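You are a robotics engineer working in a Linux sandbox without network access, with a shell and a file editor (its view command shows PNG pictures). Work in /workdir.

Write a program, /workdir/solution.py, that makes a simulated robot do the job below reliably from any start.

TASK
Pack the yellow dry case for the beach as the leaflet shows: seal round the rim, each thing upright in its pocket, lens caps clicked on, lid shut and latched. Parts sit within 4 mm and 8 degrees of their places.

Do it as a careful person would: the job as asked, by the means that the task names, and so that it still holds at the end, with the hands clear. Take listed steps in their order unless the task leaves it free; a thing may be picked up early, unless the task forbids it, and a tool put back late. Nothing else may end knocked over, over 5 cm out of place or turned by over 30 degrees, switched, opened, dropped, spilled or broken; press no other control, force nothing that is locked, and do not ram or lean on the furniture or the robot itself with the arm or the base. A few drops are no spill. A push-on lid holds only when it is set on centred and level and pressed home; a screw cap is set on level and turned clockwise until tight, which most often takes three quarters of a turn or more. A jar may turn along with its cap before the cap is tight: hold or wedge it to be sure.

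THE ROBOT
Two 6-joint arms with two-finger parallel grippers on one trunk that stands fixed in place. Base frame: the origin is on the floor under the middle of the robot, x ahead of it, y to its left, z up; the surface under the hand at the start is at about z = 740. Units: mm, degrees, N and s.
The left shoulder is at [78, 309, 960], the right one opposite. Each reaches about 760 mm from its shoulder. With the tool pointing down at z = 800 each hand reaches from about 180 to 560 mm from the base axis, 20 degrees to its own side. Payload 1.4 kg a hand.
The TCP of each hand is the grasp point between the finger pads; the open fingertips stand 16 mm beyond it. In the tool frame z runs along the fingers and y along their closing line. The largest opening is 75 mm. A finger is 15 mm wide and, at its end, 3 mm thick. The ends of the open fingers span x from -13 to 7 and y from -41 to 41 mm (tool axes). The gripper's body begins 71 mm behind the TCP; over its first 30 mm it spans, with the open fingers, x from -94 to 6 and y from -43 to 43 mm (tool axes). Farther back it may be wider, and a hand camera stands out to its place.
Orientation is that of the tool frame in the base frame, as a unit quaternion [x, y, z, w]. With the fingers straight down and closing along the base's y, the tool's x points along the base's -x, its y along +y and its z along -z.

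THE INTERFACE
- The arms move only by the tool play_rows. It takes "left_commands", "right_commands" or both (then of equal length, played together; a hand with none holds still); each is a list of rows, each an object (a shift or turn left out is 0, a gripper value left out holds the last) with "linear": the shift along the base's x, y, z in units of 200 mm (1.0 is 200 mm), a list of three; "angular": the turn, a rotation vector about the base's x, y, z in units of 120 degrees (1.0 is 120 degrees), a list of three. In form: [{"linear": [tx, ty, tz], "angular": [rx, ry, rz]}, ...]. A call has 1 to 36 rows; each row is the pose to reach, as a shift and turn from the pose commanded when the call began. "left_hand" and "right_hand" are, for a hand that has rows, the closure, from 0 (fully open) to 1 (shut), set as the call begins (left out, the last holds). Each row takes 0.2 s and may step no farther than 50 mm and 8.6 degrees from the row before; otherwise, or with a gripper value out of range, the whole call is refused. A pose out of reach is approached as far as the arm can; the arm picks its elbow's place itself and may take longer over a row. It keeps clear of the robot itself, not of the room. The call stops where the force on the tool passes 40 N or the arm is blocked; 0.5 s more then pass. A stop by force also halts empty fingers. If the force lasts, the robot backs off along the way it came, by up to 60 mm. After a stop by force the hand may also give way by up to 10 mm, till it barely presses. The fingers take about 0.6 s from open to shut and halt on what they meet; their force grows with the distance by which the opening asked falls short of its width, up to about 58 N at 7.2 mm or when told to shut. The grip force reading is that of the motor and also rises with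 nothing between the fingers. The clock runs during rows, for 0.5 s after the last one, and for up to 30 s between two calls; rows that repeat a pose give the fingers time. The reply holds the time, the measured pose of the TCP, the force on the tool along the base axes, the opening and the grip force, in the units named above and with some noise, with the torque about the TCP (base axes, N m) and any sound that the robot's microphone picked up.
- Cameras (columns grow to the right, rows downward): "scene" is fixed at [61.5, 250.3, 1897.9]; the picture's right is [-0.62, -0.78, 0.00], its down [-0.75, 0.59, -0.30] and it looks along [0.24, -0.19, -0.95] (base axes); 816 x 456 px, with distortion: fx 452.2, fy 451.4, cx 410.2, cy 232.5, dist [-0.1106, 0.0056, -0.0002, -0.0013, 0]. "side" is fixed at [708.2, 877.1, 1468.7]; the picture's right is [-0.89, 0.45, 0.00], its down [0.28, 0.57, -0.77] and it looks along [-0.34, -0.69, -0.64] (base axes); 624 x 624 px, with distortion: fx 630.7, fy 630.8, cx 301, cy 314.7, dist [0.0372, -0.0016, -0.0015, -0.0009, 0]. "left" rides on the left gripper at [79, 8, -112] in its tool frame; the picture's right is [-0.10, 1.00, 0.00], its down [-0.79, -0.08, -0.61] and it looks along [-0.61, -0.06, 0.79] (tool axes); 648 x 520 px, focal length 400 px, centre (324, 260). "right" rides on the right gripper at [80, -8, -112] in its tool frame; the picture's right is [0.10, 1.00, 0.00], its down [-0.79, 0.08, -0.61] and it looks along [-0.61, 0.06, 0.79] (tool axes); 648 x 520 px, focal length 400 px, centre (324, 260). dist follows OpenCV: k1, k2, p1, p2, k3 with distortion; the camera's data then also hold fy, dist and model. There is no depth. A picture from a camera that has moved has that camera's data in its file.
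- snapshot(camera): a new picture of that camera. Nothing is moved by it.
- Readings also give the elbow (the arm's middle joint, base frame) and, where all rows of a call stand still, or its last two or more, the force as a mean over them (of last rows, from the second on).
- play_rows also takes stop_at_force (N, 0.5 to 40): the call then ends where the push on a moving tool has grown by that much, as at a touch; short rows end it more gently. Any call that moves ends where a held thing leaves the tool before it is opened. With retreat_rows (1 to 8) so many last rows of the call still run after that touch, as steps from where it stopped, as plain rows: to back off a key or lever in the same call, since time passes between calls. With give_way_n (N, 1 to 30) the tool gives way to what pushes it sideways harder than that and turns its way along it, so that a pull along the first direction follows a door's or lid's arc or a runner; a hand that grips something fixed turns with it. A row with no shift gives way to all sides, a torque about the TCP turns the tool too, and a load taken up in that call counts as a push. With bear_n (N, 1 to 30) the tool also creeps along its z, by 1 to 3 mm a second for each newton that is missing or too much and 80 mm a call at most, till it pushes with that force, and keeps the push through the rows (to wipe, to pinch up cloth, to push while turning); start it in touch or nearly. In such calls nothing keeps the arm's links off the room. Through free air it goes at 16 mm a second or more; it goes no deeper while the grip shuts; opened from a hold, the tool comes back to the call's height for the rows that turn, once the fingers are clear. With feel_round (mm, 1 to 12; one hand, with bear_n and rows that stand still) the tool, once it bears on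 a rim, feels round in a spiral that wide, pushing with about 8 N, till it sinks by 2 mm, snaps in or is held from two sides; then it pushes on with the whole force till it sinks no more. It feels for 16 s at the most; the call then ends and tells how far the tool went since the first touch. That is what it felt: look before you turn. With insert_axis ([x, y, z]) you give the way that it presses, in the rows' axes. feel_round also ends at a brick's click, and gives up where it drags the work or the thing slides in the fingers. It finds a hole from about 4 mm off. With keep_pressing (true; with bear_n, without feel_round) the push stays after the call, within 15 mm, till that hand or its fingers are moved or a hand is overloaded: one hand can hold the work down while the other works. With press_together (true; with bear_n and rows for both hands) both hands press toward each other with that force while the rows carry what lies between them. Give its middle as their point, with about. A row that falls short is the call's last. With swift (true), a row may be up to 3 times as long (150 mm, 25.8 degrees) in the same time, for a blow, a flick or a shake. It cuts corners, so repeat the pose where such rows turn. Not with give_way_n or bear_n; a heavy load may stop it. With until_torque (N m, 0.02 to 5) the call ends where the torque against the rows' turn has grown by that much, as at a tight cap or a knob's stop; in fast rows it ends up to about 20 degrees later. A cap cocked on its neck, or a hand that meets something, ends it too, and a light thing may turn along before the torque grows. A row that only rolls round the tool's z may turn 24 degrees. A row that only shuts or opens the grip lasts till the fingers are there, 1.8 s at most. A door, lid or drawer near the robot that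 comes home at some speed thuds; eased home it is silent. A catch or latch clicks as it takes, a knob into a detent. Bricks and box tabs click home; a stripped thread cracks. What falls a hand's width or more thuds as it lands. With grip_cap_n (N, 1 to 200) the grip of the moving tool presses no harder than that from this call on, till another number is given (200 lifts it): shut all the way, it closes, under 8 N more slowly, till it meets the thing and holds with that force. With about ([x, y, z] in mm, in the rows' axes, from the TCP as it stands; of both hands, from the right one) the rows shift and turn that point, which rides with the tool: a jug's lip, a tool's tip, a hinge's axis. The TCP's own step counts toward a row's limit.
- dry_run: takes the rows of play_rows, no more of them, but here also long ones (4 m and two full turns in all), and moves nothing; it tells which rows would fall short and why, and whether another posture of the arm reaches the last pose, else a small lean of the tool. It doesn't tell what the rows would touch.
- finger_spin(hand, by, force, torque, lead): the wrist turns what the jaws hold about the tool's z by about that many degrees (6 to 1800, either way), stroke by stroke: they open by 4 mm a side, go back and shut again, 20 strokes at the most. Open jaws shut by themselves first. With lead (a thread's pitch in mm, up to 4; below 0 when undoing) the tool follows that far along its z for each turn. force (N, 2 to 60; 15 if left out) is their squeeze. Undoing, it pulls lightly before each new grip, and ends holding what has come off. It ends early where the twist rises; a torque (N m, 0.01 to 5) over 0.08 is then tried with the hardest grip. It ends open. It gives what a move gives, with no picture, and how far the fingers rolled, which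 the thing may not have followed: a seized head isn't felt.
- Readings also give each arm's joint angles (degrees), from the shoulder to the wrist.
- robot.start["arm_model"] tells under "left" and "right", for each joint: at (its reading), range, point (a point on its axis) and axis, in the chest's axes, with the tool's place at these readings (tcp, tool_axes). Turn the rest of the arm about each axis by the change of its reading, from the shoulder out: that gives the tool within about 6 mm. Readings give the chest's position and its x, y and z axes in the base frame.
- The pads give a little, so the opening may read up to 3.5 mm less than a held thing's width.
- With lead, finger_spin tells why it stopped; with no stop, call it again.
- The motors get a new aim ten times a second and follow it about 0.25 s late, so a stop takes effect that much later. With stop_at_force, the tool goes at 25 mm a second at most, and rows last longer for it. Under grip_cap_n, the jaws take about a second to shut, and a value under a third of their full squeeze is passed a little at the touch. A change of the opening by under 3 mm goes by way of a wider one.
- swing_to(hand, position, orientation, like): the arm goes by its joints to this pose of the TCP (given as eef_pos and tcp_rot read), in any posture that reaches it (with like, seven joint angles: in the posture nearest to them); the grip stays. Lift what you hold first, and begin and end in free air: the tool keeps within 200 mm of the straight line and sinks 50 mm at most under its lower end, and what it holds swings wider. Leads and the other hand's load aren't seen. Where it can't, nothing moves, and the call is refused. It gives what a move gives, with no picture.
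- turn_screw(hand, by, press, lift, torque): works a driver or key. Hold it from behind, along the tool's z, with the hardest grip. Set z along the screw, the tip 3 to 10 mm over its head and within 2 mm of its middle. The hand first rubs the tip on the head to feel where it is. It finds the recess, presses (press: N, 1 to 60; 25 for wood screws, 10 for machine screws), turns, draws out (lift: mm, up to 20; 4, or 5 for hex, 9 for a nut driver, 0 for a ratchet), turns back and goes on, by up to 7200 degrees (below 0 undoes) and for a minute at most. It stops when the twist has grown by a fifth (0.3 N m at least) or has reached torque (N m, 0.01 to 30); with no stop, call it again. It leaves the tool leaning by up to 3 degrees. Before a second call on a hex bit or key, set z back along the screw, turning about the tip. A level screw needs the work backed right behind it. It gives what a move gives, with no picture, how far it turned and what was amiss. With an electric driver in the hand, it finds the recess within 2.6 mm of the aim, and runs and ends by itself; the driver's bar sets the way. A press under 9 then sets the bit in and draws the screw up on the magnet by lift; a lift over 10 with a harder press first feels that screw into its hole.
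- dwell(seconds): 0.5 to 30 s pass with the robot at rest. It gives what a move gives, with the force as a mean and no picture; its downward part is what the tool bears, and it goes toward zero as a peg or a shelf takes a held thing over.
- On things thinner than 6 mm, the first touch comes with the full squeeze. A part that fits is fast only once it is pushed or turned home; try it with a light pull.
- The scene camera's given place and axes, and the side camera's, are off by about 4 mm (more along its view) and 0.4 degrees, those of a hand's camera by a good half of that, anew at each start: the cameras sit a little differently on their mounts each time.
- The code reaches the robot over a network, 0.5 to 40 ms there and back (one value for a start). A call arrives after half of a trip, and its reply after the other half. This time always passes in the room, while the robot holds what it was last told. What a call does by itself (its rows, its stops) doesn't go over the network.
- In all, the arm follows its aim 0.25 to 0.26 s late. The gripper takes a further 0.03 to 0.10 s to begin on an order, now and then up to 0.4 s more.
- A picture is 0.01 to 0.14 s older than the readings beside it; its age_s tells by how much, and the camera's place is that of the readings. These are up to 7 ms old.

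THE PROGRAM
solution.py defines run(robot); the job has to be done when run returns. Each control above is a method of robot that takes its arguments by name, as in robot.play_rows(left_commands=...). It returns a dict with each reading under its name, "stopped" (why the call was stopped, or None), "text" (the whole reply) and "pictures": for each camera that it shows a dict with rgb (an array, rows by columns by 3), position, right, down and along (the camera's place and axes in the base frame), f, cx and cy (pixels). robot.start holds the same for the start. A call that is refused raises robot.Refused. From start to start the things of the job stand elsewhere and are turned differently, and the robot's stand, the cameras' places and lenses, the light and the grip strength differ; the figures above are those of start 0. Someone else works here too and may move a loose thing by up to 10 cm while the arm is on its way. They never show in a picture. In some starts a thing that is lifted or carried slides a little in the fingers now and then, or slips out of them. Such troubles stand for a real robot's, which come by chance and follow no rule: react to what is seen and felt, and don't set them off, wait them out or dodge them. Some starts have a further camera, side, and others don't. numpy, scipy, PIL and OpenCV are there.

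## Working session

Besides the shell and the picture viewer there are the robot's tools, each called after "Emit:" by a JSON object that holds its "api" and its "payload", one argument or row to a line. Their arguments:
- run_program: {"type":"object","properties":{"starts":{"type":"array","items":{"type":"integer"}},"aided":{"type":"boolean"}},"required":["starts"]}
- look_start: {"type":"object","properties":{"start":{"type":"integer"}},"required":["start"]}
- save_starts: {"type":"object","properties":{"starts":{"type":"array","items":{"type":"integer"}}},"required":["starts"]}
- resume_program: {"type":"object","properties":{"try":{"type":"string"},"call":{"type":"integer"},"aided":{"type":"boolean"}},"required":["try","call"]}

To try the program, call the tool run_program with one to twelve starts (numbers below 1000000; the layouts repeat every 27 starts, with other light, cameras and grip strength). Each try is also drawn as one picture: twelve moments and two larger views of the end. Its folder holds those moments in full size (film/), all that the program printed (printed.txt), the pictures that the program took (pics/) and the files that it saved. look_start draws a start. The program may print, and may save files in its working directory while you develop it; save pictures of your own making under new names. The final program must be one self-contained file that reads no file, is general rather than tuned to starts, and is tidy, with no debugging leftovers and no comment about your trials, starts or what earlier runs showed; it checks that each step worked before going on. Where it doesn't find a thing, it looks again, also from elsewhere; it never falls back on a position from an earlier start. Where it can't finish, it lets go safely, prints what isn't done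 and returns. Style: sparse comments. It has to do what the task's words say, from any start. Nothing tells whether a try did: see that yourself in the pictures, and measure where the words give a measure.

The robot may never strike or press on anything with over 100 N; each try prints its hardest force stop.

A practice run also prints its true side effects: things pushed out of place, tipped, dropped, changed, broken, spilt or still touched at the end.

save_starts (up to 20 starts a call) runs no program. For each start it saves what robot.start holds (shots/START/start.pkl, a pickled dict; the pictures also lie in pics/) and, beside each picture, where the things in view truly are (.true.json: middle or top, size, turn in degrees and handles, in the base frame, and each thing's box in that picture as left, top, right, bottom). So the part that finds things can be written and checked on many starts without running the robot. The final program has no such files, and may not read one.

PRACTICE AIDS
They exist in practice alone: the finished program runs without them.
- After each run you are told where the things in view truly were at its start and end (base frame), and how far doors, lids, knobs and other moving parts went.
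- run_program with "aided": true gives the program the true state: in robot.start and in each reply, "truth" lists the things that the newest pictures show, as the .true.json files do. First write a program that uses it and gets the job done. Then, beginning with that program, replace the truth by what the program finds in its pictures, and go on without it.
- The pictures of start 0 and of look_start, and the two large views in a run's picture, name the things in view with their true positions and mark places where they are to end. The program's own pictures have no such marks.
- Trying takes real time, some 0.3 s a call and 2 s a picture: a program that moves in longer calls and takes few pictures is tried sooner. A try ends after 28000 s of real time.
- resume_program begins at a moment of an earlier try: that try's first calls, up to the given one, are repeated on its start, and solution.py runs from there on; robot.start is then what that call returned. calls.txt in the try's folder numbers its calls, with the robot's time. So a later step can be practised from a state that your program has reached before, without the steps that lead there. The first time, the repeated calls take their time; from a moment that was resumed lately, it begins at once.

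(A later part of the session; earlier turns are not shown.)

```bash
cd /workdir; wc src/*.py dev/*.py; cat src/a_geom.py src/e_arm.py
```

```text
   142    713   4538 src/a_geom.py
   146   1192   8018 src/b_shapes.py
   158    992   7215 src/c_plan.py
   482   3246  24068 src/d_vision.py
   173    928   7825 src/e_arm.py
   599   4300  34102 src/f_world.py
   314   2163  15905 src/g_grasp.py
   483   2576  22315 src/h_pack.py
   189    893   7980 src/i_close.py
    34     89   1703 dev/e1.py
    26     72   1862 dev/e2.py
    26     81   1261 dev/e3.py
     6     14    209 dev/e4.py
    12     41    625 dev/e5.py
    21     60   1201 dev/e6.py
    10     32    559 dev/e7.py
    27     86   1374 dev/fault.py
    40     99   1856 dev/kin0.py
    29     95   1887 dev/mv0.py
    45    204   2896 dev/rec.py
    12     34    350 dev/skip.py
    55    137   3054 dev/vis0.py
  3029  18047 150803 total
"""Packs the dry case in the leaflet's order, shuts the lid and latches it.

The scene camera finds the things roughly. The hand cameras fit edge models of the
case and of each thing; the case also serves as the target that calibrates the arms.
Lengths are in mm, angles in degrees, poses are 4 x 4 matrices.
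"""
import heapq
import itertools
from contextlib import suppress
from copy import copy
from functools import lru_cache

import cv2
import numpy as np
from numpy.linalg import inv, norm
from scipy.sparse.csgraph import dijkstra
from scipy.spatial import ConvexHull
from scipy.spatial.transform import Rotation

RAD = np.pi / 180
HANDS = ("left", "right")
TABLE_Z = 740.0
HOVER = 55.0


# ---------------------------------------------------------------- geometry

def rot(axis, angle):
    """Rotation about axis 0, 1 or 2; the angle may be an array."""
    a = np.asarray(angle, float) * RAD
    i, j = (axis + 1) % 3, (axis + 2) % 3
    T = np.zeros(a.shape + (4, 4))
    T[..., axis, axis] = T[..., 3, 3] = 1
    T[..., i, i] = T[..., j, j] = np.cos(a)
    T[..., j, i], T[..., i, j] = np.sin(a), -np.sin(a)
    return T


def shift(x=0.0, y=0.0, z=0.0):
    T = np.eye(4)
    T[:3, 3] = x, y, z
    return T


def flat(x, y, yaw=0.0, z=TABLE_Z):
    return shift(x, y, z) @ rot(2, yaw)


def tool(point, yaw, tilt=0.0, roll=0.0):
    """Fingers down, the camera looking along yaw, the tips leant that way by tilt."""
    return shift(*point) @ rot(2, yaw) @ rot(0, roll) @ rot(1, 180 - tilt)


def exp6(v):
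    T = shift(*v[:3])
    T[:3, :3] = cv2.Rodrigues(np.array(v[3:], float) * RAD)[0]
    return T


def log6(T):
    return np.r_[T[:3, 3], Rotation.from_matrix(T[:3, :3]).as_rotvec() / RAD]


def gap(A, B):
    """Shift and turn from A to B, in base axes."""
    return np.r_[B[:3, 3] - A[:3, 3], log6(B @ inv(A))[3:]]


def nudged(T, v):
    N = exp6(v) @ T
    N[:3, 3] = T[:3, 3] + v[:3]
    return N


def apply(T, P):
    return np.asarray(P, float) @ T[:3, :3].T + T[:3, 3]


def yaw_of(T):
    return np.arctan2(T[1, 0], T[0, 0]) / RAD


def lean_of(T):
    return np.arccos(np.clip(T[2, 2], -1, 1)) / RAD


def wrap(angle, period=360):
    return (angle + period / 2) % period - period / 2


# ---------------------------------------------------------------- kinematics

SIGN = {"left": -1, "right": 1}
UPPER_ARM, FOREARM, WRIST_LINK, SHOULDER_OUT, ELBOW_KINK = 264.0, 252.24, 73.8, 20.0, 13.76
WRIST = np.array([-44.0, 0.0, -166.5])
JOINT_LOW = np.array([-100, -60, 14, -88, -88, -118.0])
JOINT_HIGH = np.array([100, 115, 172, 88, 88, 118.0])
STRAIGHTEST_ELBOW = 22


def shoulder(hand):
    return np.array([60.0, -300.0 * SIGN[hand], 960.0])


def links(hand, q):
    """Frames at the shoulder, elbow, forearm's end, wrist and TCP."""
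    q = np.asarray(q, float)
    top = shift(*shoulder(hand)) @ rot(2, q[..., 0]) @ shift(SHOULDER_OUT) @ rot(1, q[..., 1])
    elbow = top @ shift(z=UPPER_ARM) @ rot(1, q[..., 2] - ELBOW_KINK)
    fore = elbow @ shift(z=FOREARM) @ rot(1, q[..., 3] + ELBOW_KINK)
    wrist = fore @ shift(z=WRIST_LINK)
    return top, elbow, fore, wrist, wrist @ rot(0, -q[..., 4]) @ rot(2, q[..., 5]) @ shift(*-WRIST)


def fk(hand, q):
    return links(hand, q)[-1]


def ik(hand, T):
    """Joint angles for poses of the TCP; out of reach, the elbow comes out below its range."""
    x, z = T[..., :3, 0], T[..., :3, 2]
    w = T[..., :3, 3] + T[..., :3, :3] @ WRIST - shoulder(hand)
    az = np.arctan2(w[..., 1], w[..., 0])
    c, s = np.cos(az), np.sin(az)
    pitch = np.arctan2(z[..., 0] * c + z[..., 1] * s, z[..., 2]) % (2 * np.pi)
    side = np.arcsin(np.clip(z[..., 1] * c - z[..., 0] * s, -1, 1))
    r = np.hypot(w[..., 0], w[..., 1]) - SHOULDER_OUT - WRIST_LINK * np.sin(pitch)
    h = w[..., 2] - WRIST_LINK * np.cos(pitch)
    bend = (r * r + h * h - UPPER_ARM ** 2 - FOREARM ** 2) / (2 * UPPER_ARM * FOREARM)
    e = np.arccos(np.clip(bend, -1, 1)) - np.maximum(bend - 1, 0)
    lean = np.arctan2(r, h) - np.arctan2(FOREARM * np.sin(e), UPPER_ARM + FOREARM * np.cos(e))
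    e = e + ELBOW_KINK * RAD
    x0 = np.stack([np.cos(pitch) * c, np.cos(pitch) * s, -np.sin(pitch)], -1)
    spin = np.arctan2((np.cross(x0, x) * z).sum(-1), (x0 * x).sum(-1))
    return np.stack([az, lean, e, pitch - lean - e, side, spin], -1) / RAD


def slack(q):
    """Distance of the nearest joint from the end of its range; for the elbow, a third of the reach left in mm."""
    low = q - JOINT_LOW
    low[..., 2] *= abs(low[..., 2]) / 150
    return np.minimum(low, JOINT_HIGH - q).min(-1)


# ---------------------------------------------------------------- moving

class Setback(Exception):
    """A step did not work out."""


class Missing(Setback):
    """A thing is not where it was thought to be."""


def sag_torques(hand, q):
    """Rough gravity torques (N m) on the three pitch joints."""
    top, elbow, fore, wrist, tcp = links(hand, q)
    masses = [(1.3, elbow[:3, 3]), (0.9, fore[:3, 3]), (0.4, apply(wrist, (-50, 0, 0))), (0.9, apply(tcp, (-44, 0, -115)))]
    out = np.array([np.cos(q[0] * RAD), np.sin(q[0] * RAD), 0])
    return np.array([sum(0.00981 * m * (p - T[:3, 3]) @ out for m, p in masses[i:])
                     for i, T in enumerate((top, elbow, fore))])


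class Arm:
    """One arm. Poses going in and out are true ones; the calibrated joint errors are allowed for here."""

    def __init__(self, robot, hand, state):
        self.robot, self.hand, self.state = robot, hand, state
        self.mount = nominal_mount(hand)
        self.errors = np.array([0, 0.3, 0.3, 0, 0, 0, 0.0, 0.14, 0.2])
        self.command = self.read
        self.asked = self.opening
        self.clicks = 0

    @property
    def read(self):
        T = shift(*self.state[self.hand + "_eef_pos"])
        T[:3, :3] = Rotation.from_quat(self.state[self.hand + "_tcp_rot"]).as_matrix()
        return T

    @property
    def opening(self):
        return self.state[self.hand + "_grip_width"]

    @property
    def force(self):
        return np.array(self.state[self.hand + "_wrist_force"])

    @property
    def pose(self):
        return self.true(self.read)

    def bias(self, q, errors):
        return errors[:6] + np.r_[0, errors[6:] * sag_torques(self.hand, q), 0, 0]

    def true(self, read, errors=None):
        q = ik(self.hand, read)
        return fk(self.hand, q + self.bias(q, self.errors if errors is None else errors))

    def motor_angles(self, q):
        return q - self.bias(q - self.bias(q, self.errors), self.errors)

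    def aim(self, T):
        q = self.motor_angles(ik(self.hand, T))
        q += max(STRAIGHTEST_ELBOW - q[2], 0) * np.array([0, -0.5, 1, -0.5, 0, 0])
        return fk(self.hand, np.clip(q, JOINT_LOW + 0.5, JOINT_HIGH - 0.5))

    def slack(self, T):
        q = ik(self.hand, T)
        usual = self.errors[:6] + np.r_[0, self.errors[6:] * [10, 5.7, 0.4], 0, 0]
        return slack(q - usual)

    def play(self, aims, opening=None, **options):
        """Runs through commanded poses; gives why the robot stopped, if it did."""
        if opening is not None:
            self.asked = float(np.clip(opening, 0, 75))
            options[self.hand + "_hand"] = 1 - self.asked / 75
        for first in range(0, len(aims), 36):
            part = aims[first:first + 36]
            steps = [gap(self.command, T) for T in part]
            rows = [{"linear": (s[:3] / 200).tolist(), "angular": (s[3:] / 120).tolist()} for s in steps]
            try:
                reply = self.robot.play_rows(**{self.hand + "_commands": rows}, **options)
            except self.robot.Refused as refusal:
                raise Setback("a move of the %s arm was refused: %s" % (self.hand, refusal)) from None
            self.state.update(reply)
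            self.command = part[-1]
            self.clicks += any(sound in str(reply.get("heard")) for sound in ("click", "snap"))
            if reply["stopped"] or "out of reach" in reply["text"]:
                self.state.update(self.robot.dwell(seconds=0.6))
                self.command = self.read
                return reply["stopped"] or "out of reach"
        return None

    def line(self, aim, pace, hold=1):
        step = gap(self.command, aim)
        n = int(max(norm(step[:3]) / pace, norm(step[3:]) / min(pace, 6))) + 1
        return [nudged(self.command, step * k / n) for k in range(1, n + 1)] + [aim] * hold

    def move(self, T, pace=15, opening=None, hold=1, **options):
        """Straight to a pose, at so many mm a row."""
        return self.play(self.line(self.aim(T), pace, hold), opening, **options)

    def creep(self, step, pace=3.0, hold=1, **options):
        """Shifts and turns the command as it stands, so that it keeps its lead over the arm."""
        goal = nudged(self.true(self.command), np.r_[step, np.zeros(6 - len(step))])
        return self.move(goal, pace, hold=hold, **options)

    def sway(self, step, radius, rows, twist=0.0):
        """Creeps by the step while it circles, which lets a part find its way in."""
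        start, aims = self.true(self.command), []
        for k in range(1, rows + 1):
            circle = [radius * np.cos(k), radius * np.sin(k), 0, 0, 0, twist * np.sin(0.62 * k)]
            aims.append(self.aim(nudged(start, np.r_[step, np.zeros(6 - len(step))] * k / rows
                                        + np.multiply(circle, min(k / 4, (rows - k) / 5, 1)))))
        return self.play(aims + aims[-1:])

    def relax(self):
        """Takes most of the push out of the arm."""
        self.creep(gap(self.command, self.read) * 0.8, 5, hold=0)

    def settle(self, T, tolerance=0.4, tries=4):
        """Takes up what friction and load leave between the command and the arm."""
        for attempt in range(tries):
            miss = gap(self.pose, T)
            if norm(miss[:3]) < tolerance and norm(miss[3:]) < 0.6 * tolerance:
                break
            lead = gap(self.read, self.command)[:3] + miss[:3]
            if attempt and norm(lead - (0, 0, 2.5)) > 8:
                break
            self.creep(miss * (0.8 if attempt else 1), 5, hold=4)

    def retreat(self, T, solids, opening, load=None, distance=HOVER):
        """The end of the roomiest straight way out from T."""
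        usual = UP - T[:3, 2]
        ways = np.array([usual / norm(usual) + d for d in itertools.product((0, -0.5, 0.5), repeat=3)] + [-T[:3, 2], UP])
        ways /= norm(ways, axis=1)[:, None]
        poses = np.array([[shift(*way * distance * part) @ T for part in (0.12, 0.3, 0.6, 1)] for way in ways])
        room = arm_clearance(self.hand, ik(self.hand, poses.reshape(-1, 4, 4)), opening, solids, load).reshape(-1, 4)
        merit = (np.minimum(room, (4, 5, 8, 14)) + 4 * np.minimum(room, 0) + 5 * np.minimum(self.slack(poses), 3)).sum(1)
        return poses[(merit + 8 * ways @ ways[0]).argmax(), -1]

    def grip(self, opening, rows=4, **options):
        return self.play([self.command] * rows, opening, **options)

    def travel(self, T, solids, opening=None, load=None, pace=40):
        self.sync()
        if opening is not None and opening < self.opening - 3:
            self.grip(opening, 2)
        width = self.opening if opening is None else opening
        way = route(self.hand, ik(self.hand, self.true(self.command)), ik(self.hand, T),
                    lambda q: arm_clearance(self.hand, q, width, solids, load))
        if way is None:
            raise Setback("no clear way for the %s arm" % self.hand)
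        aims = [fk(self.hand, self.motor_angles(q)) for a, b in zip(way, way[1:])
                for q in [*joint_steps(self.hand, a, b, pace)[1:], b]]
        stopped = self.play(aims, opening)
        if stopped:
            raise Setback("the %s arm was stopped on its way: %s" % (self.hand, stopped))
        self.sync()

    def sync(self):
        """In free air the arm is where it is told to be; a stop may have left the two apart."""
        if norm(gap(self.command, self.read)[:3]) > 5:
            self.command = self.read

    def look(self):
        picture = self.robot.snapshot(camera=self.hand)["pictures"][self.hand]
        return self.view_of(picture)

    def view_of(self, picture):
        read = camera_pose(picture) @ inv(nominal_mount(self.hand))
        view = View(picture, self.true(read) @ self.mount, self.mount, self.opening)
        view.read = read
        return view
```

```bash
cd /workdir; cat src/f_world.py
```

```text
# ---------------------------------------------------------------- what is where

@lru_cache
def rim_points(name):
    a, b, height = SHAPES[name].size / (2, 2, 1)
    if name == "seal":
        rims = [rectangle_edges((0, 0), half, 0, GREY, spacing, 0) for half, spacing in (((136, 93), 12), ((a, 8), 400))]
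    elif SHAPES[name].is_round:
        rims = [circle_edges((0, 0), a, z, GREY, 12) for z in (0, height)]
    else:
        rims = [rectangle_edges((0, 0), (a, b), z, GREY, min(12, 2 * a), 0) for z in (0, height)]
    return np.vstack(rims)[:, :3]


class Thing:
    def __init__(self, name, T):
        self.name, self.T, self.shape = name, T, SHAPES[name]
        self.is_sure, self.may_be_upended, self.failed_grips, self.origin = T is not None, False, [], np.zeros(2)

    @property
    def centre(self):
        return apply(self.T, (0, 0, self.shape.height / 2))

    @property
    def foot(self):
        return np.r_[self.centre[:2], self.balls(self.T)[:, 2].min()]

    def is_alike(self, T, U):
        return norm(Thing(self.name, T).centre - Thing(self.name, U).centre) < 10 and T[:3, 2] @ U[:3, 2] > 0.97

    def misgivings(self, poses):
        """A cost for tool poses that are turned much like one that failed."""
        return sum(2 * np.exp(3 * ((poses * T)[..., :3, :3].sum((-1, -2)) - 3)) for T in self.failed_grips)

    def solids(self, margin=0.0):
        if self.name == "seal":
            return [Solid(self.T @ shift(*at), (-a, -b, 0), (a, b, 12), margin=margin) for a, b, at in SEAL_BARS]
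        a, b, height = self.shape.size / (2, 2, 1)
        return [Solid(self.T, (-a, -b, 0), (a, b, height), self.shape.is_round, margin)]

    def balls(self, T):
        """Points on the thing's edges if it stood at T, as balls."""
        points = apply(T, rim_points(self.name))
        return np.c_[points, np.zeros(len(points))]


def lid_solids(T):
    return [Solid(T, (-134, -91, LID_TOP - 4), (134, 91, LID_TOP)), Solid(T, (-22, -111, 48), (22, -90, 56)),
            *[Solid(T @ shift(side * LATCH_X), (-15, -101, 48), (15, -90, 54)) for side in (-1, 1)],
            *[Solid(T @ shift(*at), (1 - a, 1 - b, 47), (a - 1, b - 1, LID_TOP - 2)) for a, b, at in SEAL_BARS[:4]]]


def latch_solids(T):
    return [Solid(T, (-15, -8, 0), (15, -2, 56)), Solid(T, (-15, -8, 0), (15, 5, 40))]


def tray_solids(T):
    (a, b), (c, d) = LIP, LIP_OUTER
    solids = [Solid(T, (-BODY[0], -BODY[1], 0), (*BODY, FOAM_Z)), Solid(T, (-100, 96, 20), (100, 108, 54))]
    for S in (T, T @ rot(2, 180)):
        solids += [Solid(S, (a, -d, 0), (c, d, LIP_Z)), Solid(S, (-c, b, 0), (c, d, LIP_Z))]
    return solids + [Solid(T @ shift(side * LATCH_X), (-22, -108, 12), (22, -94, 30)) for side in (-1, 1)]


def fine_grain(view, thing):
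    return min(max(thing.shape.size.max() / 36, norm(thing.centre - view.eye) / 220), 4)


def park_pose(hand, turn=0):
    return fk(hand, (-SIGN[hand] * turn, -52, 115, 80, 0, 0))


class World:
    """Keeps the places of everything, and calibrates the arms by what they see."""

    def __init__(self, robot):
        self.robot, self.state = robot, dict(robot.start)
        self.arms = [Arm(robot, hand, self.state) for hand in HANDS]
        self.case = self.leaflet = self.scene = None
        self.scene_error = np.eye(4)
        self.loose, self.filled = [], []
        self.lid, self.latches = LID_OPEN, {-1: LATCH_OPEN, 1: LATCH_OPEN}
        self.wall_y, self.front_x = -520.0, 150
        spread = [1.6, 1.2, 1.4, 4, 3, 4, 0.03, 0.08, 0.5]
        self.covariance = np.diag(np.square(spread * 2 + [7, 7, 0.6]))

    # ---- obstacles

    def other(self, arm):
        return self.arms[arm is self.arms[0]]

    def packed(self):
        return [Thing(name, self.case @ shift(x, y, z)) for name, x, y, z in self.filled]

    def room_solids(self):
        base = np.eye(4)
        solids = [Solid(base, (-999, -1500, 0), (1500, 1500, TABLE_Z)),
                  Solid(base, (-200, -420, 793), (161, 420, 853), margin=4), Solid(base, (-70, -40, 0), (10, 40, 1400)),
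                  Solid(base, (-999, -1500, 0), (1500, self.wall_y, 1400))]
        if self.leaflet is not None:
            solids.append(Solid(self.leaflet @ LEAFLET_LEAN, (-212, 0, 0), (212, 4, 298), margin=10))
        return solids

    def case_solids(self, lid=True, latches=(-1, 1)):
        if self.case is None:
            return []
        solids = tray_solids(self.case) + [s for thing in self.packed() for s in thing.solids()]
        solids += [s for side in latches for s in latch_solids(self.case @ latch_frame(side, self.latches[side]))]
        return solids + lid_solids(self.case @ lid_frame(self.lid)) * lid

    def fixtures(self, but=(), **parts):
        """Everything that stands about, except the given things."""
        return self.room_solids() + self.case_solids(**parts) + [
            s for thing in self.loose if thing not in but for s in thing.solids(1.5 * (thing.name != "stand"))]

    def solids(self, arm=None, but=(), **parts):
        """The same with the other arm."""
        return self.fixtures(but, **parts) + [
            s for a in self.arms if a is not arm for s in arm_solids(a.hand, ik(a.hand, a.pose))]

    def shelves(self):
        """The bodies of the case and the stand, each with the height and colour of its top."""
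        stands = [(thing.solids()[0], TABLE_Z + thing.shape.height, WOOD) for thing in self.loose if thing.name == "stand"]
        return [(tray_solids(self.case)[0], TABLE_Z + FOAM_Z, FOAM)] + stands

    def surface(self, point):
        """Height and colour of what is under a point."""
        below = np.r_[point[:2], TABLE_Z + 9]
        return next((top for body, *top in self.shelves() if body.distance(below) < 0), (TABLE_Z, GREY))

    def ground(self, thing):
        return GREY if thing.shape.is_large else self.surface(thing.centre)[1]

    def above_shelves(self, solids):
        return [s for s in solids if all(s.distance(body.T[:3, 3]) > -8.5 for body, _, _ in self.shelves())]

    def sunk(self, thing):
        """How deep the thing's foot stands in a slot or pocket."""
        return 0 if thing.shape.is_large else max(self.surface(thing.centre)[0] - max(thing.foot[2], TABLE_Z), 0)

    def stands_free(self, thing):
        return thing.foot[2] < TABLE_Z + 6 and lean_of(thing.T) < 20 and not self.sunk(thing)

    def riders(self, stand):
        return [t for t in self.loose if stand.name == "stand" and t is not stand and self.surface(t.centre)[1] == WOOD]

    def bedded(self, name, T, most=5):
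        """The pose laid flat on what is under it; None if that is too much of a change."""
        thing, up = Thing(name, T), T[2, :3]
        up = up * ((1, 1, 0) if thing.shape.is_round and abs(up[2]) < 0.7 else abs(up) == abs(up).max())
        thing.T = shift(*thing.centre) @ exp6(np.r_[0, 0, 0, np.cross(T[:3, :3] @ up, UP) / RAD]) @ shift(*-thing.centre) @ T
        B = shift(z=(TABLE_Z if thing.shape.is_large else self.surface(thing.centre)[0]) - thing.foot[2]) @ thing.T
        return B if abs(thing.balls(B) - thing.balls(T)).max() < most else None

    def screens(self, arm=None, but=()):
        """What blocks the view; the lid is clear."""
        return self.solids(arm, but, lid=False)[1:]

    # ---- calibration

    def correct(self, arm, view, fit):
        """Kalman update of the joint errors and the case's place. Gives the case's pose as this view shows it."""
        seen = arm.mount @ inv(view.T) @ fit.T
        x = prior = np.r_[self.arms[0].errors, self.arms[1].errors, self.case[:2, 3], yaw_of(self.case)]
        own = slice(0, 9) if arm is self.arms[0] else slice(9, 18)

        def misfit(x):
            return log6(inv(flat(*x[18:])) @ arm.true(view.read, x[own]) @ seen)

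        noise = 3 * fit.covariance + np.diag(np.square([1.1, 1.1, 0.9, 0.2, 0.2, 0.2]))
        P = self.covariance + np.diag(np.square(([0.015] * 6 + [0] * 3) * 2 + [0.15, 0.15, 0.05]))
        for k in range(3):
            r = misfit(x)
            H = np.array([misfit(x + 0.01 * e) - r for e in np.eye(21)]).T * 100
            if k == 0 and r @ np.linalg.solve(H @ P @ H.T + noise, r) > 45:
                NOTE("case moved", r=r)
                P += np.diag(np.square([0] * 18 + [50, 50, 20]))
            K = P @ H.T @ inv(H @ P @ H.T + noise)
            x = prior - K @ (r + H @ (prior - x))
        self.covariance = P - K @ H @ P
        self.arms[0].errors, self.arms[1].errors, self.case = x[:9], x[9:18], flat(*x[18:])
        view.T = arm.true(view.read) @ arm.mount
        return arm.true(view.read) @ seen

    def fit_mount(self, arm, view):
        fit = Fit([finger_source(view, arm.opening)], np.eye(4), (1.4, 1.4, 2.5, 0.2, 0.2, 0.2), arm.mount)
        if fit.quality > 0.5:
            arm.mount = inv(fit.T) @ arm.mount
        return fit.quality > 0.5

    def fit_case(self, view, extra=(), but=(), doubt=1.0):
        """Edge fit of the case, widening the search if need be; None if it is not seen."""
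        things = self.loose + self.packed() * bool(self.lid)
        screens = [s for thing in things if thing not in but for s in thing.solids()] + list(extra)
        source = case_source(view, self.filled, screens + self.room_solids()[1:2], not self.lid)
        spread = np.array([1.5, 1.5, 1.2, 0.3, 0.3, 0.5])
        fit = Fit([source], self.case, spread * doubt)
        if fit.quality < 0.62:
            turns = rot(2, yaw_of(self.case) + np.arange(-24, 25, 3))
            starts = [self.case]
            for _, T in search(view, CASE, self.case[:2, 3], 125, turns, 4, screens)[:1]:
                # Either the case has shifted, or the camera points another way than is read.
                a, b = (apply(C, (0, 0, FOAM_Z)) - view.eye for C in (self.case, T))
                swivel = exp6(np.r_[0, 0, 0, np.cross(a, b) / (a @ b) / RAD]) @ rot(2, yaw_of(inv(self.case) @ T))
                starts += [T, shift(*view.eye) @ swivel @ shift(*-view.eye) @ self.case][:2 if doubt > 3 else 1]
            wide = [Fit([source], T, spread * [3, 3, doubt, doubt, doubt, 3]) for T in starts]
            fit = max([fit] + [f for f in wide if f.count > 70], key=lambda f: f.quality + 0.08 * (f is fit))
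        NOTE("case", fit=fit, d=log6(inv(self.case) @ fit.T))
        return fit if fit.quality > 0.5 and fit.count > 30 else None

    def follow_case(self, arm, view, thing):
        """If the thing is at the case, sets the view so that it shows the case just where it is reckoned to be."""
        if self.shelves()[0][0].distance(thing.centre) < 60:
            fit = self.fit_case(view, but=[thing], doubt=1.5)
            if fit:
                seen = self.correct(arm, view, fit)
                view.T = self.case @ inv(seen) @ view.T

    def view_case(self, point, arm=None):
        """Takes a fresh fix of the case, looking at a point of it. Gives the view and the case's pose in it."""
        views = []
        for distance in (270, 310, 350):
            arm, view = self.look_at(apply(self.case, point), distance, (), views, arm)
            views.append(view)
            fit = self.fit_case(view, doubt=1.5)
            if fit:
                return view, self.correct(arm, view, fit)
        raise Setback("the %s case is not to be seen" % ("open" if self.lid else "shut"))

    def calibrate(self, arm):
        """Looks at the case from postures that differ as much as possible."""
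        if not self.fit_mount(arm, arm.view_of(self.robot.start["pictures"][arm.hand])):
            self.fit_mount(arm, arm.look())
        used, good = [], 0
        while good < 5:
            if len(used) == 10:
                raise Setback("the %s camera does not find the case" % arm.hand)
            distance, room = ((340, 50), (290, 40), (250, 30))[min(good, 2)]
            poses = self.vantages(arm, apply(self.case, (0, 0, FOAM_Z)), (distance, distance + 60), room)
            q = ik(arm.hand, poses) * [3, 2, 2, 1.5, 1.5, 1]
            k = norm(q[:, None] - used, axis=2).min(1).argmax() if used else 0
            used.append(q[k])
            arm.travel(poses[k], self.solids(arm), 75)
            view = arm.look()
            fit = self.fit_case(view, doubt=(6, 3.5, 2.5, 2, 2)[good])
            if fit:
                self.correct(arm, view, fit)
                good += 1

    # ---- looking

    def vantages(self, arm, point, distances, room=20, but=(), steepest=42):
        """Clear poses whose camera looks at the point, the most downward views first."""
        eye, ray = arm.mount[:3, 3], arm.mount[:3, :3] @ (0, -0.28, 0.96)
        away = point - shoulder(arm.hand)
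        heading = np.arctan2(away[1], away[0]) / RAD
        yaw, lean, side = np.mgrid[-100:101:20, -15:61:7.5, -20:21:20].reshape(3, -1)
        turns = rot(2, heading) @ rot(1, -lean) @ rot(0, side) @ rot(2, yaw) @ rot(1, 180)
        poses = np.vstack([shift(*point) @ turns @ shift(*-(eye + d * ray)) for d in distances])
        slant = np.arccos(-poses[:, 2, :3] @ ray) / RAD
        keep = (arm.slack(poses) > 7) & (slant < steepest)
        poses = poses[keep][np.argsort(slant[keep] + 0.12 * abs(ik(arm.hand, poses[keep])[:, 5]))]
        poses = poses[arm_clearance(arm.hand, ik(arm.hand, poses), 75, self.solids(arm), enough=room + 1.0) > room]
        eyes = (poses @ arm.mount)[:, :3, 3]
        walls = [solid_planes(s, 6) for s in self.solids(arm, but)[1:] if s.distance(point) > 12]
        open_view = ~hidden(eyes, point, walls)
        if not open_view.any() and steepest < 60:
            return self.vantages(arm, point, [*distances, max(distances) + 80], room, but, steepest + 10)
        if not len(poses):
            raise Setback("nowhere to look from")
        return poses[open_view] if open_view.any() else poses

    def park(self, arm, turn=0):
        if norm(gap(arm.pose, park_pose(arm.hand, turn))) > 25:
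            arm.travel(park_pose(arm.hand, turn), self.solids(arm))

    def view_scene(self, rank=0):
        """A picture from above, with the arms where they hide least (or second least, and so on)."""
        x, y = np.mgrid[200:720:25, -450:700:25].reshape(2, -1)
        eye = np.array(self.robot.start["pictures"]["scene"]["position"])
        for arm in self.arms:
            def cover(turn):
                bodies = [solid_planes(s) for s in arm_solids(arm.hand, ik(arm.hand, park_pose(arm.hand, turn)))]
                return hidden(np.c_[x, y, TABLE_Z + 0 * x], eye, bodies).sum()
            self.park(arm, sorted((0, 25, 50), key=cover)[rank % 3])
        picture = self.robot.snapshot(camera="scene")["pictures"]["scene"]
        return View(picture, self.scene_error @ camera_pose(picture))

    def find_furniture(self):
        for attempt in range(3):
            view = self.scene = self.view_scene(-attempt)
            screens = self.screens()
            found = sweep(view, CASE, (250, -350), (720, 550), 330, turns_for(CASE, 7), 7, screens)
            if found and found[0][0] > 0.5:
                break
        else:
            raise Setback("the case is not to be seen")
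< truncated lines 300-364 >
...e stand; its own edges only tell how it leans."""
        stand = self.find("stand")
        source, spread = shape_source(view, BARE_STAND, self.screens(arm, [stand])), np.array([3, 3, 1.5, 0.4, 0.4, 1.5])
        starts = [Fit([source], flat(*stand.T[:2, 3], yaw_of(stand.T)), spread * wide).T for wide in (1, (4, 4, 3, 1, 1, 2))]
        fit = max((Fit([source], T, spread) for T in starts), key=lambda f: f.quality)
        NOTE("slot", d=log6(inv(stand.T) @ fit.T), fit=fit)
        if fit.quality < 0.5:
            return None
        self.put(stand, fit.T)
        T = fit.T @ slot
        fit = self.fit_thing(view, thing, T, self.screens(arm, [thing]), (0.1, 0.7, 0.1, 4, 0.1, 0.5), T)
        NOTE("spot", name=thing.name, fit=fit)
        return fit.T if fit.quality > 0.35 else None

    def likeness(self, view, thing, screens):
        """How much the picture looks like the thing, just where it is."""
        shape, foot = thing.shape, thing.foot
        found = search(view, shape, foot[:2], 3, [shift(*-foot) @ thing.T], fine_grain(view, thing), screens, foot[2],
                       self.ground(thing), BYE)
        return found[0][0] if found else 0.2

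    def guesses(self, view, thing, radius, screens):
        """Poses for a thing that may lie any way up on the table, the stand or the case, the best first."""
        shape, point, grain = thing.shape, thing.centre, fine_grain(view, thing)
        found = []
        for z, ground in [(TABLE_Z, GREY)] + [top for body, *top in self.shelves() if body.distance(point) < radius]:
            above = screens if z == TABLE_Z else self.above_shelves(screens)
            found += [(score + 0.08 * (abs(rest[2, :3]).max() > 0.99), T) for rest in shape.tumbles(30)
                      for score, T in search(view, shape, point[:2], radius, turns_for(shape, grain, rest), grain, above, z, ground, BYE)
                      if T[0, 3] > self.front_x and self.surface(Thing(thing.name, T).centre)[0] == z]
        return [T for _, T in sorted(found, key=lambda f: -f[0])[:10]]

    def weigh(self, view, thing, T, screens, eye, depth):
        """Refines a guessed pose, most freely along the ray from the eye; gives its merit and the new pose."""
        guess = Thing(thing.name, T)
        ray = guess.centre - eye
        pivot = shift(*guess.centre) @ rot(2, np.arctan2(ray[1], ray[0]) / RAD) @ rot(1, np.arccos(ray[2] / norm(ray)) / RAD)
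        screens = screens if self.surface(guess.centre)[0] == TABLE_Z else self.above_shelves(screens)
        fit = self.fit_thing(view, thing, T, screens, np.r_[2.3, 2.3, depth, np.full(3, min(400 / thing.shape.size[0], 6))], pivot)
        merit = self.likeness(view, Thing(thing.name, fit.T), screens) + fit.quality * min(fit.count / 30, 1)
        twins = [solid_planes(t.solids()[0]) for t in self.loose + self.packed() if t.name == thing.name and t is not thing]
        points = (thing.balls(fit.T)[:, :3] + Thing(thing.name, fit.T).centre) / 2
        borrowed = hidden(1.3 * points - 0.3 * view.eye, view.eye, twins).mean()
        return merit - self.oddness(thing, fit.T) - 0.3 * borrowed, fit.T

    def spot_fallen(self, view, thing, radius, arm, hints=()):
        """The pose of a thing that may lie anyhow, tested and ranged by a second view; None if it is not there."""
        screens = [s for s in self.screens(arm, [thing]) if s.distance(thing.centre) < radius + 330]
        poses = self.guesses(view, thing, radius, screens) + [T for T in hints if norm(T[:2, 3] - thing.centre[:2]) < radius]
        firsts = sorted((self.weigh(view, thing, T, screens, view.eye, 5) for T in poses), key=lambda f: -f[0])
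        firsts = [(merit, T) for k, (merit, T) in enumerate(firsts)
                  if merit > 0.8 and (k < 5 or any(thing.is_alike(T, hint) for hint in hints))]
        NOTE("guess", name=thing.name, merits=np.array([100 * f[0] for f in firsts]))
        if not firsts:
            return None
        second = self.look_at(Thing(thing.name, firsts[0][1]).centre, 250, [thing], [view], arm)[1]
        self.follow_case(arm, second, thing)
        both = [(first + merit, T) for first, guess in firsts for merit, T in [self.weigh(second, thing, guess, screens, view.eye, 10)]]
        both = [(merit + 0.3 * any(thing.is_alike(T, hint) for hint in hints), T) for merit, T in both]
        merit, T = max(both, key=lambda f: f[0])
        laid = self.bedded(thing.name, T, 18)
        if laid is not None:
            (leaning, _), (lying, laid) = (self.match(second, Thing(thing.name, pose), 0, screens) for pose in (T, laid))
            T = laid if lying > max(leaning - 0.15, 1) else T
        bedded = self.bedded(thing.name, T)
        NOTE("fallen", name=thing.name, merits=np.array([100 * f[0] for f in both]), at=Thing(thing.name, T).centre, up=T[2, :3], bedded=bedded is not None)
        return None if merit < 2.2 else T if bedded is None else bedded

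    def oddness(self, thing, T):
        """What speaks against a pose: it leans, stands on its head, hangs in the air, or runs into something solid."""
        hollows = [Thing(name, self.case @ shift(x, y, z)) for name, x, y, z in set(POCKETS) - set(self.filled)]
        hollows += [Thing(name, self.find("stand").T @ shift(x, y, STAND_FLOOR_Z)) for name, x, y in STAND_SLOTS]
        balls, solids = thing.balls(T), self.fixtures([thing])
        outside = clearance(balls[:, None], [hollow.solids()[0] for hollow in hollows]) > 4
        room = clearance(balls[:, None], solids)
        misfit = max(room.min() - 6, -room[outside].min(initial=0) - 6, 0)
        return min(misfit / 20, 0.4) + 0.15 * (outside.all() and self.bedded(thing.name, T) is None) + 0.1 * (T[2, 2] < -0.5)

    def is_vacant(self, thing, T):
        """Whether the thing could stand at T without running into another."""
        but = [t for t in self.loose if t is thing or not t.is_sure] + self.riders(thing)
        balls = thing.balls(T)
        if thing.name != "seal":
            plan = np.vstack([balls, balls.mean(0)]) * (1, 1, 0, 0)
            balls = np.vstack([plan + (0, 0, TABLE_Z + z, 0) for z in (7, min(thing.shape.height, 35))])
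        return T[0, 3] > self.front_x and clearance(balls[None], self.fixtures(but, lid=False)[4:])[0] > -5

    def find(self, name):
        return next((thing for thing in self.loose if thing.name == name), None)

    def put(self, thing, T):
        """Takes note of a new pose; what stands in the stand goes with it."""
        for rider in self.riders(thing):
            rider.T = T @ inv(thing.T) @ rider.T
        thing.T, thing.is_sure = T, True
        self.wall_y = min(self.wall_y, T[1, 3] - 235)

    def check_others(self, view, arm, but=None):
        """Follows the things that stand in plain view, in case one has been moved."""
        for thing in self.loose:
            ray = thing.centre - view.eye
            if thing is but or not self.stands_free(thing) or norm(ray) > 480 or ray[2] > -0.5 * norm(ray):
                continue
            if view.sees(thing.balls(thing.T)[:, :3] + UP, self.screens(arm, [thing] + self.riders(thing))).mean() > 0.8:
                for radius in (0, 115) if thing.is_sure else (25,):
                    T = self.spot(view, thing, radius, arm)
                    if T is not None:
                        self.put(thing, flat(*T[:2, 3], yaw_of(T)))
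                        break

    def look_at(self, point, distance, but=(), earlier=(), arm=None):
        """A picture of the point from another side than the earlier ones; a thing is looked at aslant."""
        arm = arm or min(self.arms, key=lambda a: norm(point - shoulder(a.hand)))
        self.park(self.other(arm))
        poses = self.vantages(arm, point, (distance, distance + 50), but=but)
        eyes = (poses @ arm.mount)[:, :2, 3]
        apart = np.minimum(0.6 * distance, 2 * norm(eyes - point[:2], axis=1) + distance * (not but))
        for view in earlier:
            apart = np.minimum(apart, norm(eyes - view.eye[:2], axis=1))
        arm.travel(poses[apart.argmax()], self.solids(arm), 75)
        return arm, arm.look()

    def leads(self, view, thing):
        """Likely upright poses of the thing anywhere on the table in the scene picture."""
        shape, grain = thing.shape, 5 if thing.shape.is_large else 3.2
        screens = self.screens(but=[t for t in self.loose if t is thing or not t.is_sure] + self.riders(thing))
        found = sweep(view, shape, (self.front_x, -560), (860, 920), 370, turns_for(shape, grain), grain, screens)
        return [f for f in found[:10] if self.is_vacant(thing, f[1])]

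    def changes(self, thing):
        """Places where the scene picture has changed by about the thing's size, the likeliest first."""
        before, now = self.scene, self.view_scene()
        old, new = (cv2.GaussianBlur(view.tones, (0, 0), 0.8) for view in (before, now))
        change = np.maximum(new - cv2.dilate(old, None), cv2.erode(old, None) - new).max(2)
        x, y = np.mgrid[self.front_x - 20:900:4, -620:960:4]
        points = np.dstack([x, y, TABLE_Z + 15 + 0 * x])
        for body, z, _ in self.shelves():
            points[body.distance(points) < 0, 2] = z + 12
        seen = now.sees(points.reshape(-1, 3), self.solids()[len(self.fixtures()):]).reshape(x.shape)
        change = np.clip(View.sample(change, now.project(points)) / 0.12 - 0.5, 0, 1) * seen
        change = cv2.GaussianBlur(change, (0, 0), thing.shape.size.max() / 10)
        peaks = (change >= cv2.dilate(change, np.ones((15, 15)))) & (change > max(0.25 * change.max(), 0.02))
        odds = change[peaks] / (1 + 3 * (norm(points[peaks, :2] - thing.origin, axis=1) < 15))
        NOTE("changes", at=points[peaks][np.argsort(-odds)[:4], :2].tolist(), odds=np.sort(100 * odds)[::-1][:4])
        return points[peaks][np.argsort(-odds)[:3]]

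    def blind_spots(self, count):
        """Middles of the largest patches near the things that the scene camera does not see."""
        x, y = np.mgrid[self.front_x + 40:760:20, -500:850:20].reshape(2, -1)
        points = np.c_[x, y, TABLE_Z + 8 + 0 * x]
        points = points[clearance(np.c_[points, 0 * x][:, None], self.fixtures()[1:]) > 20]
        points = points[~self.scene.sees(points, self.screens())]
        weight = sum(np.exp(-norm(points - thing.centre, axis=1) / 100) for thing in self.loose) + np.full(len(points), 0.02)
        near, spots = norm(points[:, None] - points, axis=2) < 110, []
        while len(spots) < count and weight.any():
            k = (near @ weight).argmax()
            spots.append(points[k])
            weight[near[k]] = 0
        return spots

    def likely_places(self, thing):
        """Points to look for a thing at, each with a radius: where the scene camera suggests, and at last everywhere."""
        last = [] if thing.T is None else [(thing.centre, 125)]
        if thing.is_sure:
            changes = [(point, 25 + 0.4 * thing.shape.size.max()) for point in self.changes(thing)]
            yield from changes + last + changes + [(apply(self.case, (0, 0, FOAM_Z)), 140)]
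        yield from ((T[:3, 3], 70) for score, T in self.leads(self.view_scene(), thing)[:4] if score > 0.55)
        yield from last + [(point, 130) for point in self.blind_spots(3)]
        yield from ((T[:3, 3], 70) for _, T in self.leads(self.view_scene(-1), thing)[:3])
        yield from (((x, y, TABLE_Z), 130) for x in range(self.front_x + 90, 760, 190) for y in range(-420, 800, 200))

    def seek(self, thing, hints=()):
        """Finds a thing that is not where it was thought to be; the hints are poses that it may well have."""
        last, views, stands = thing.T, [], thing.name == "stand" or not thing.is_sure
        riders = [(rider, inv(last) @ rider.T) for rider in self.riders(thing)]
        self.loose = [t for t in self.loose if t not in dict(riders)]
        for point, radius in self.likely_places(thing):
            thing.T = flat(*point[:2], 0, max(point[2] - thing.shape.height / 2, TABLE_Z))
            with suppress(Setback):
                arm, view = self.look_at(thing.centre, 400 if thing.name == "seal" else 290, [thing], views)
                views.append(view)
                self.follow_case(arm, view, thing)
                T = self.spot(view, thing, radius, arm, 1.3 if stands else 1.6)
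                if T is None and not stands:
                    T = self.spot_fallen(view, thing, radius, arm, hints)
                    T = self.spot(view, thing, radius, arm, 1.3) if T is None else T
                if T is not None:
                    self.put(thing, T)
                    thing.may_be_upended |= lean_of(T) > 40
                    for rider, seat in riders:
                        rider.T = T @ seat
                        self.loose.append(rider)
                    self.check_others(view, arm, thing)
                    return
        raise Setback("the %s is not to be found" % thing.name)

    def place_roughly(self):
        """Shares out the scene picture's best matches among the things; gives those that got none."""
        names = ["stand"] + [place[0] for place in PLACES if SHAPES[place[0]].turn != 360]
        found = sorted(((score + (name in names[:2]), name, T) for name in set(names)
                        for score, T in self.leads(self.scene, Thing(name, None))), key=lambda f: -f[0])
        for _, name, T in found:
            if name in names and self.is_vacant(Thing(name, T), T):
                names.remove(name)
                self.loose.append(Thing(name, T))
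        return [Thing(name, None) for name in names]

    def survey(self):
        self.find_furniture()
        unplaced, before = self.place_roughly(), self.case
        for arm in self.arms:
            self.park(self.other(arm))
            self.calibrate(arm)
        self.scene_error = self.case @ inv(before)
        if self.leaflet is not None:
            self.leaflet = self.scene_error @ self.leaflet
        for thing in self.loose:
            thing.T, thing.is_sure = self.scene_error @ thing.T, False
        doubtful = sorted(self.loose, key=lambda t: (t.name != "stand", t.T[1, 3]))
        for thing in doubtful:
            if not thing.is_sure:
                arm, view = self.look_at(thing.centre, 400 if thing.name == "seal" else 330, [thing])
                T = self.spot(view, thing, 25, arm)
                if T is not None:
                    self.put(thing, flat(*T[:2, 3], yaw_of(T)))
                    self.fill_stand(thing)
                self.check_others(view, arm, thing)
        self.loose = [thing for thing in self.loose if thing.is_sure]
        for thing in [t for t in doubtful if not t.is_sure] + unplaced:
            self.seek(thing)
            self.loose.append(thing)
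            self.fill_stand(thing)

    def fill_stand(self, thing):
        if thing.name == "stand":
            self.loose += [Thing(name, thing.T @ shift(x, y, STAND_FLOOR_Z)) for name, x, y in STAND_SLOTS]
```

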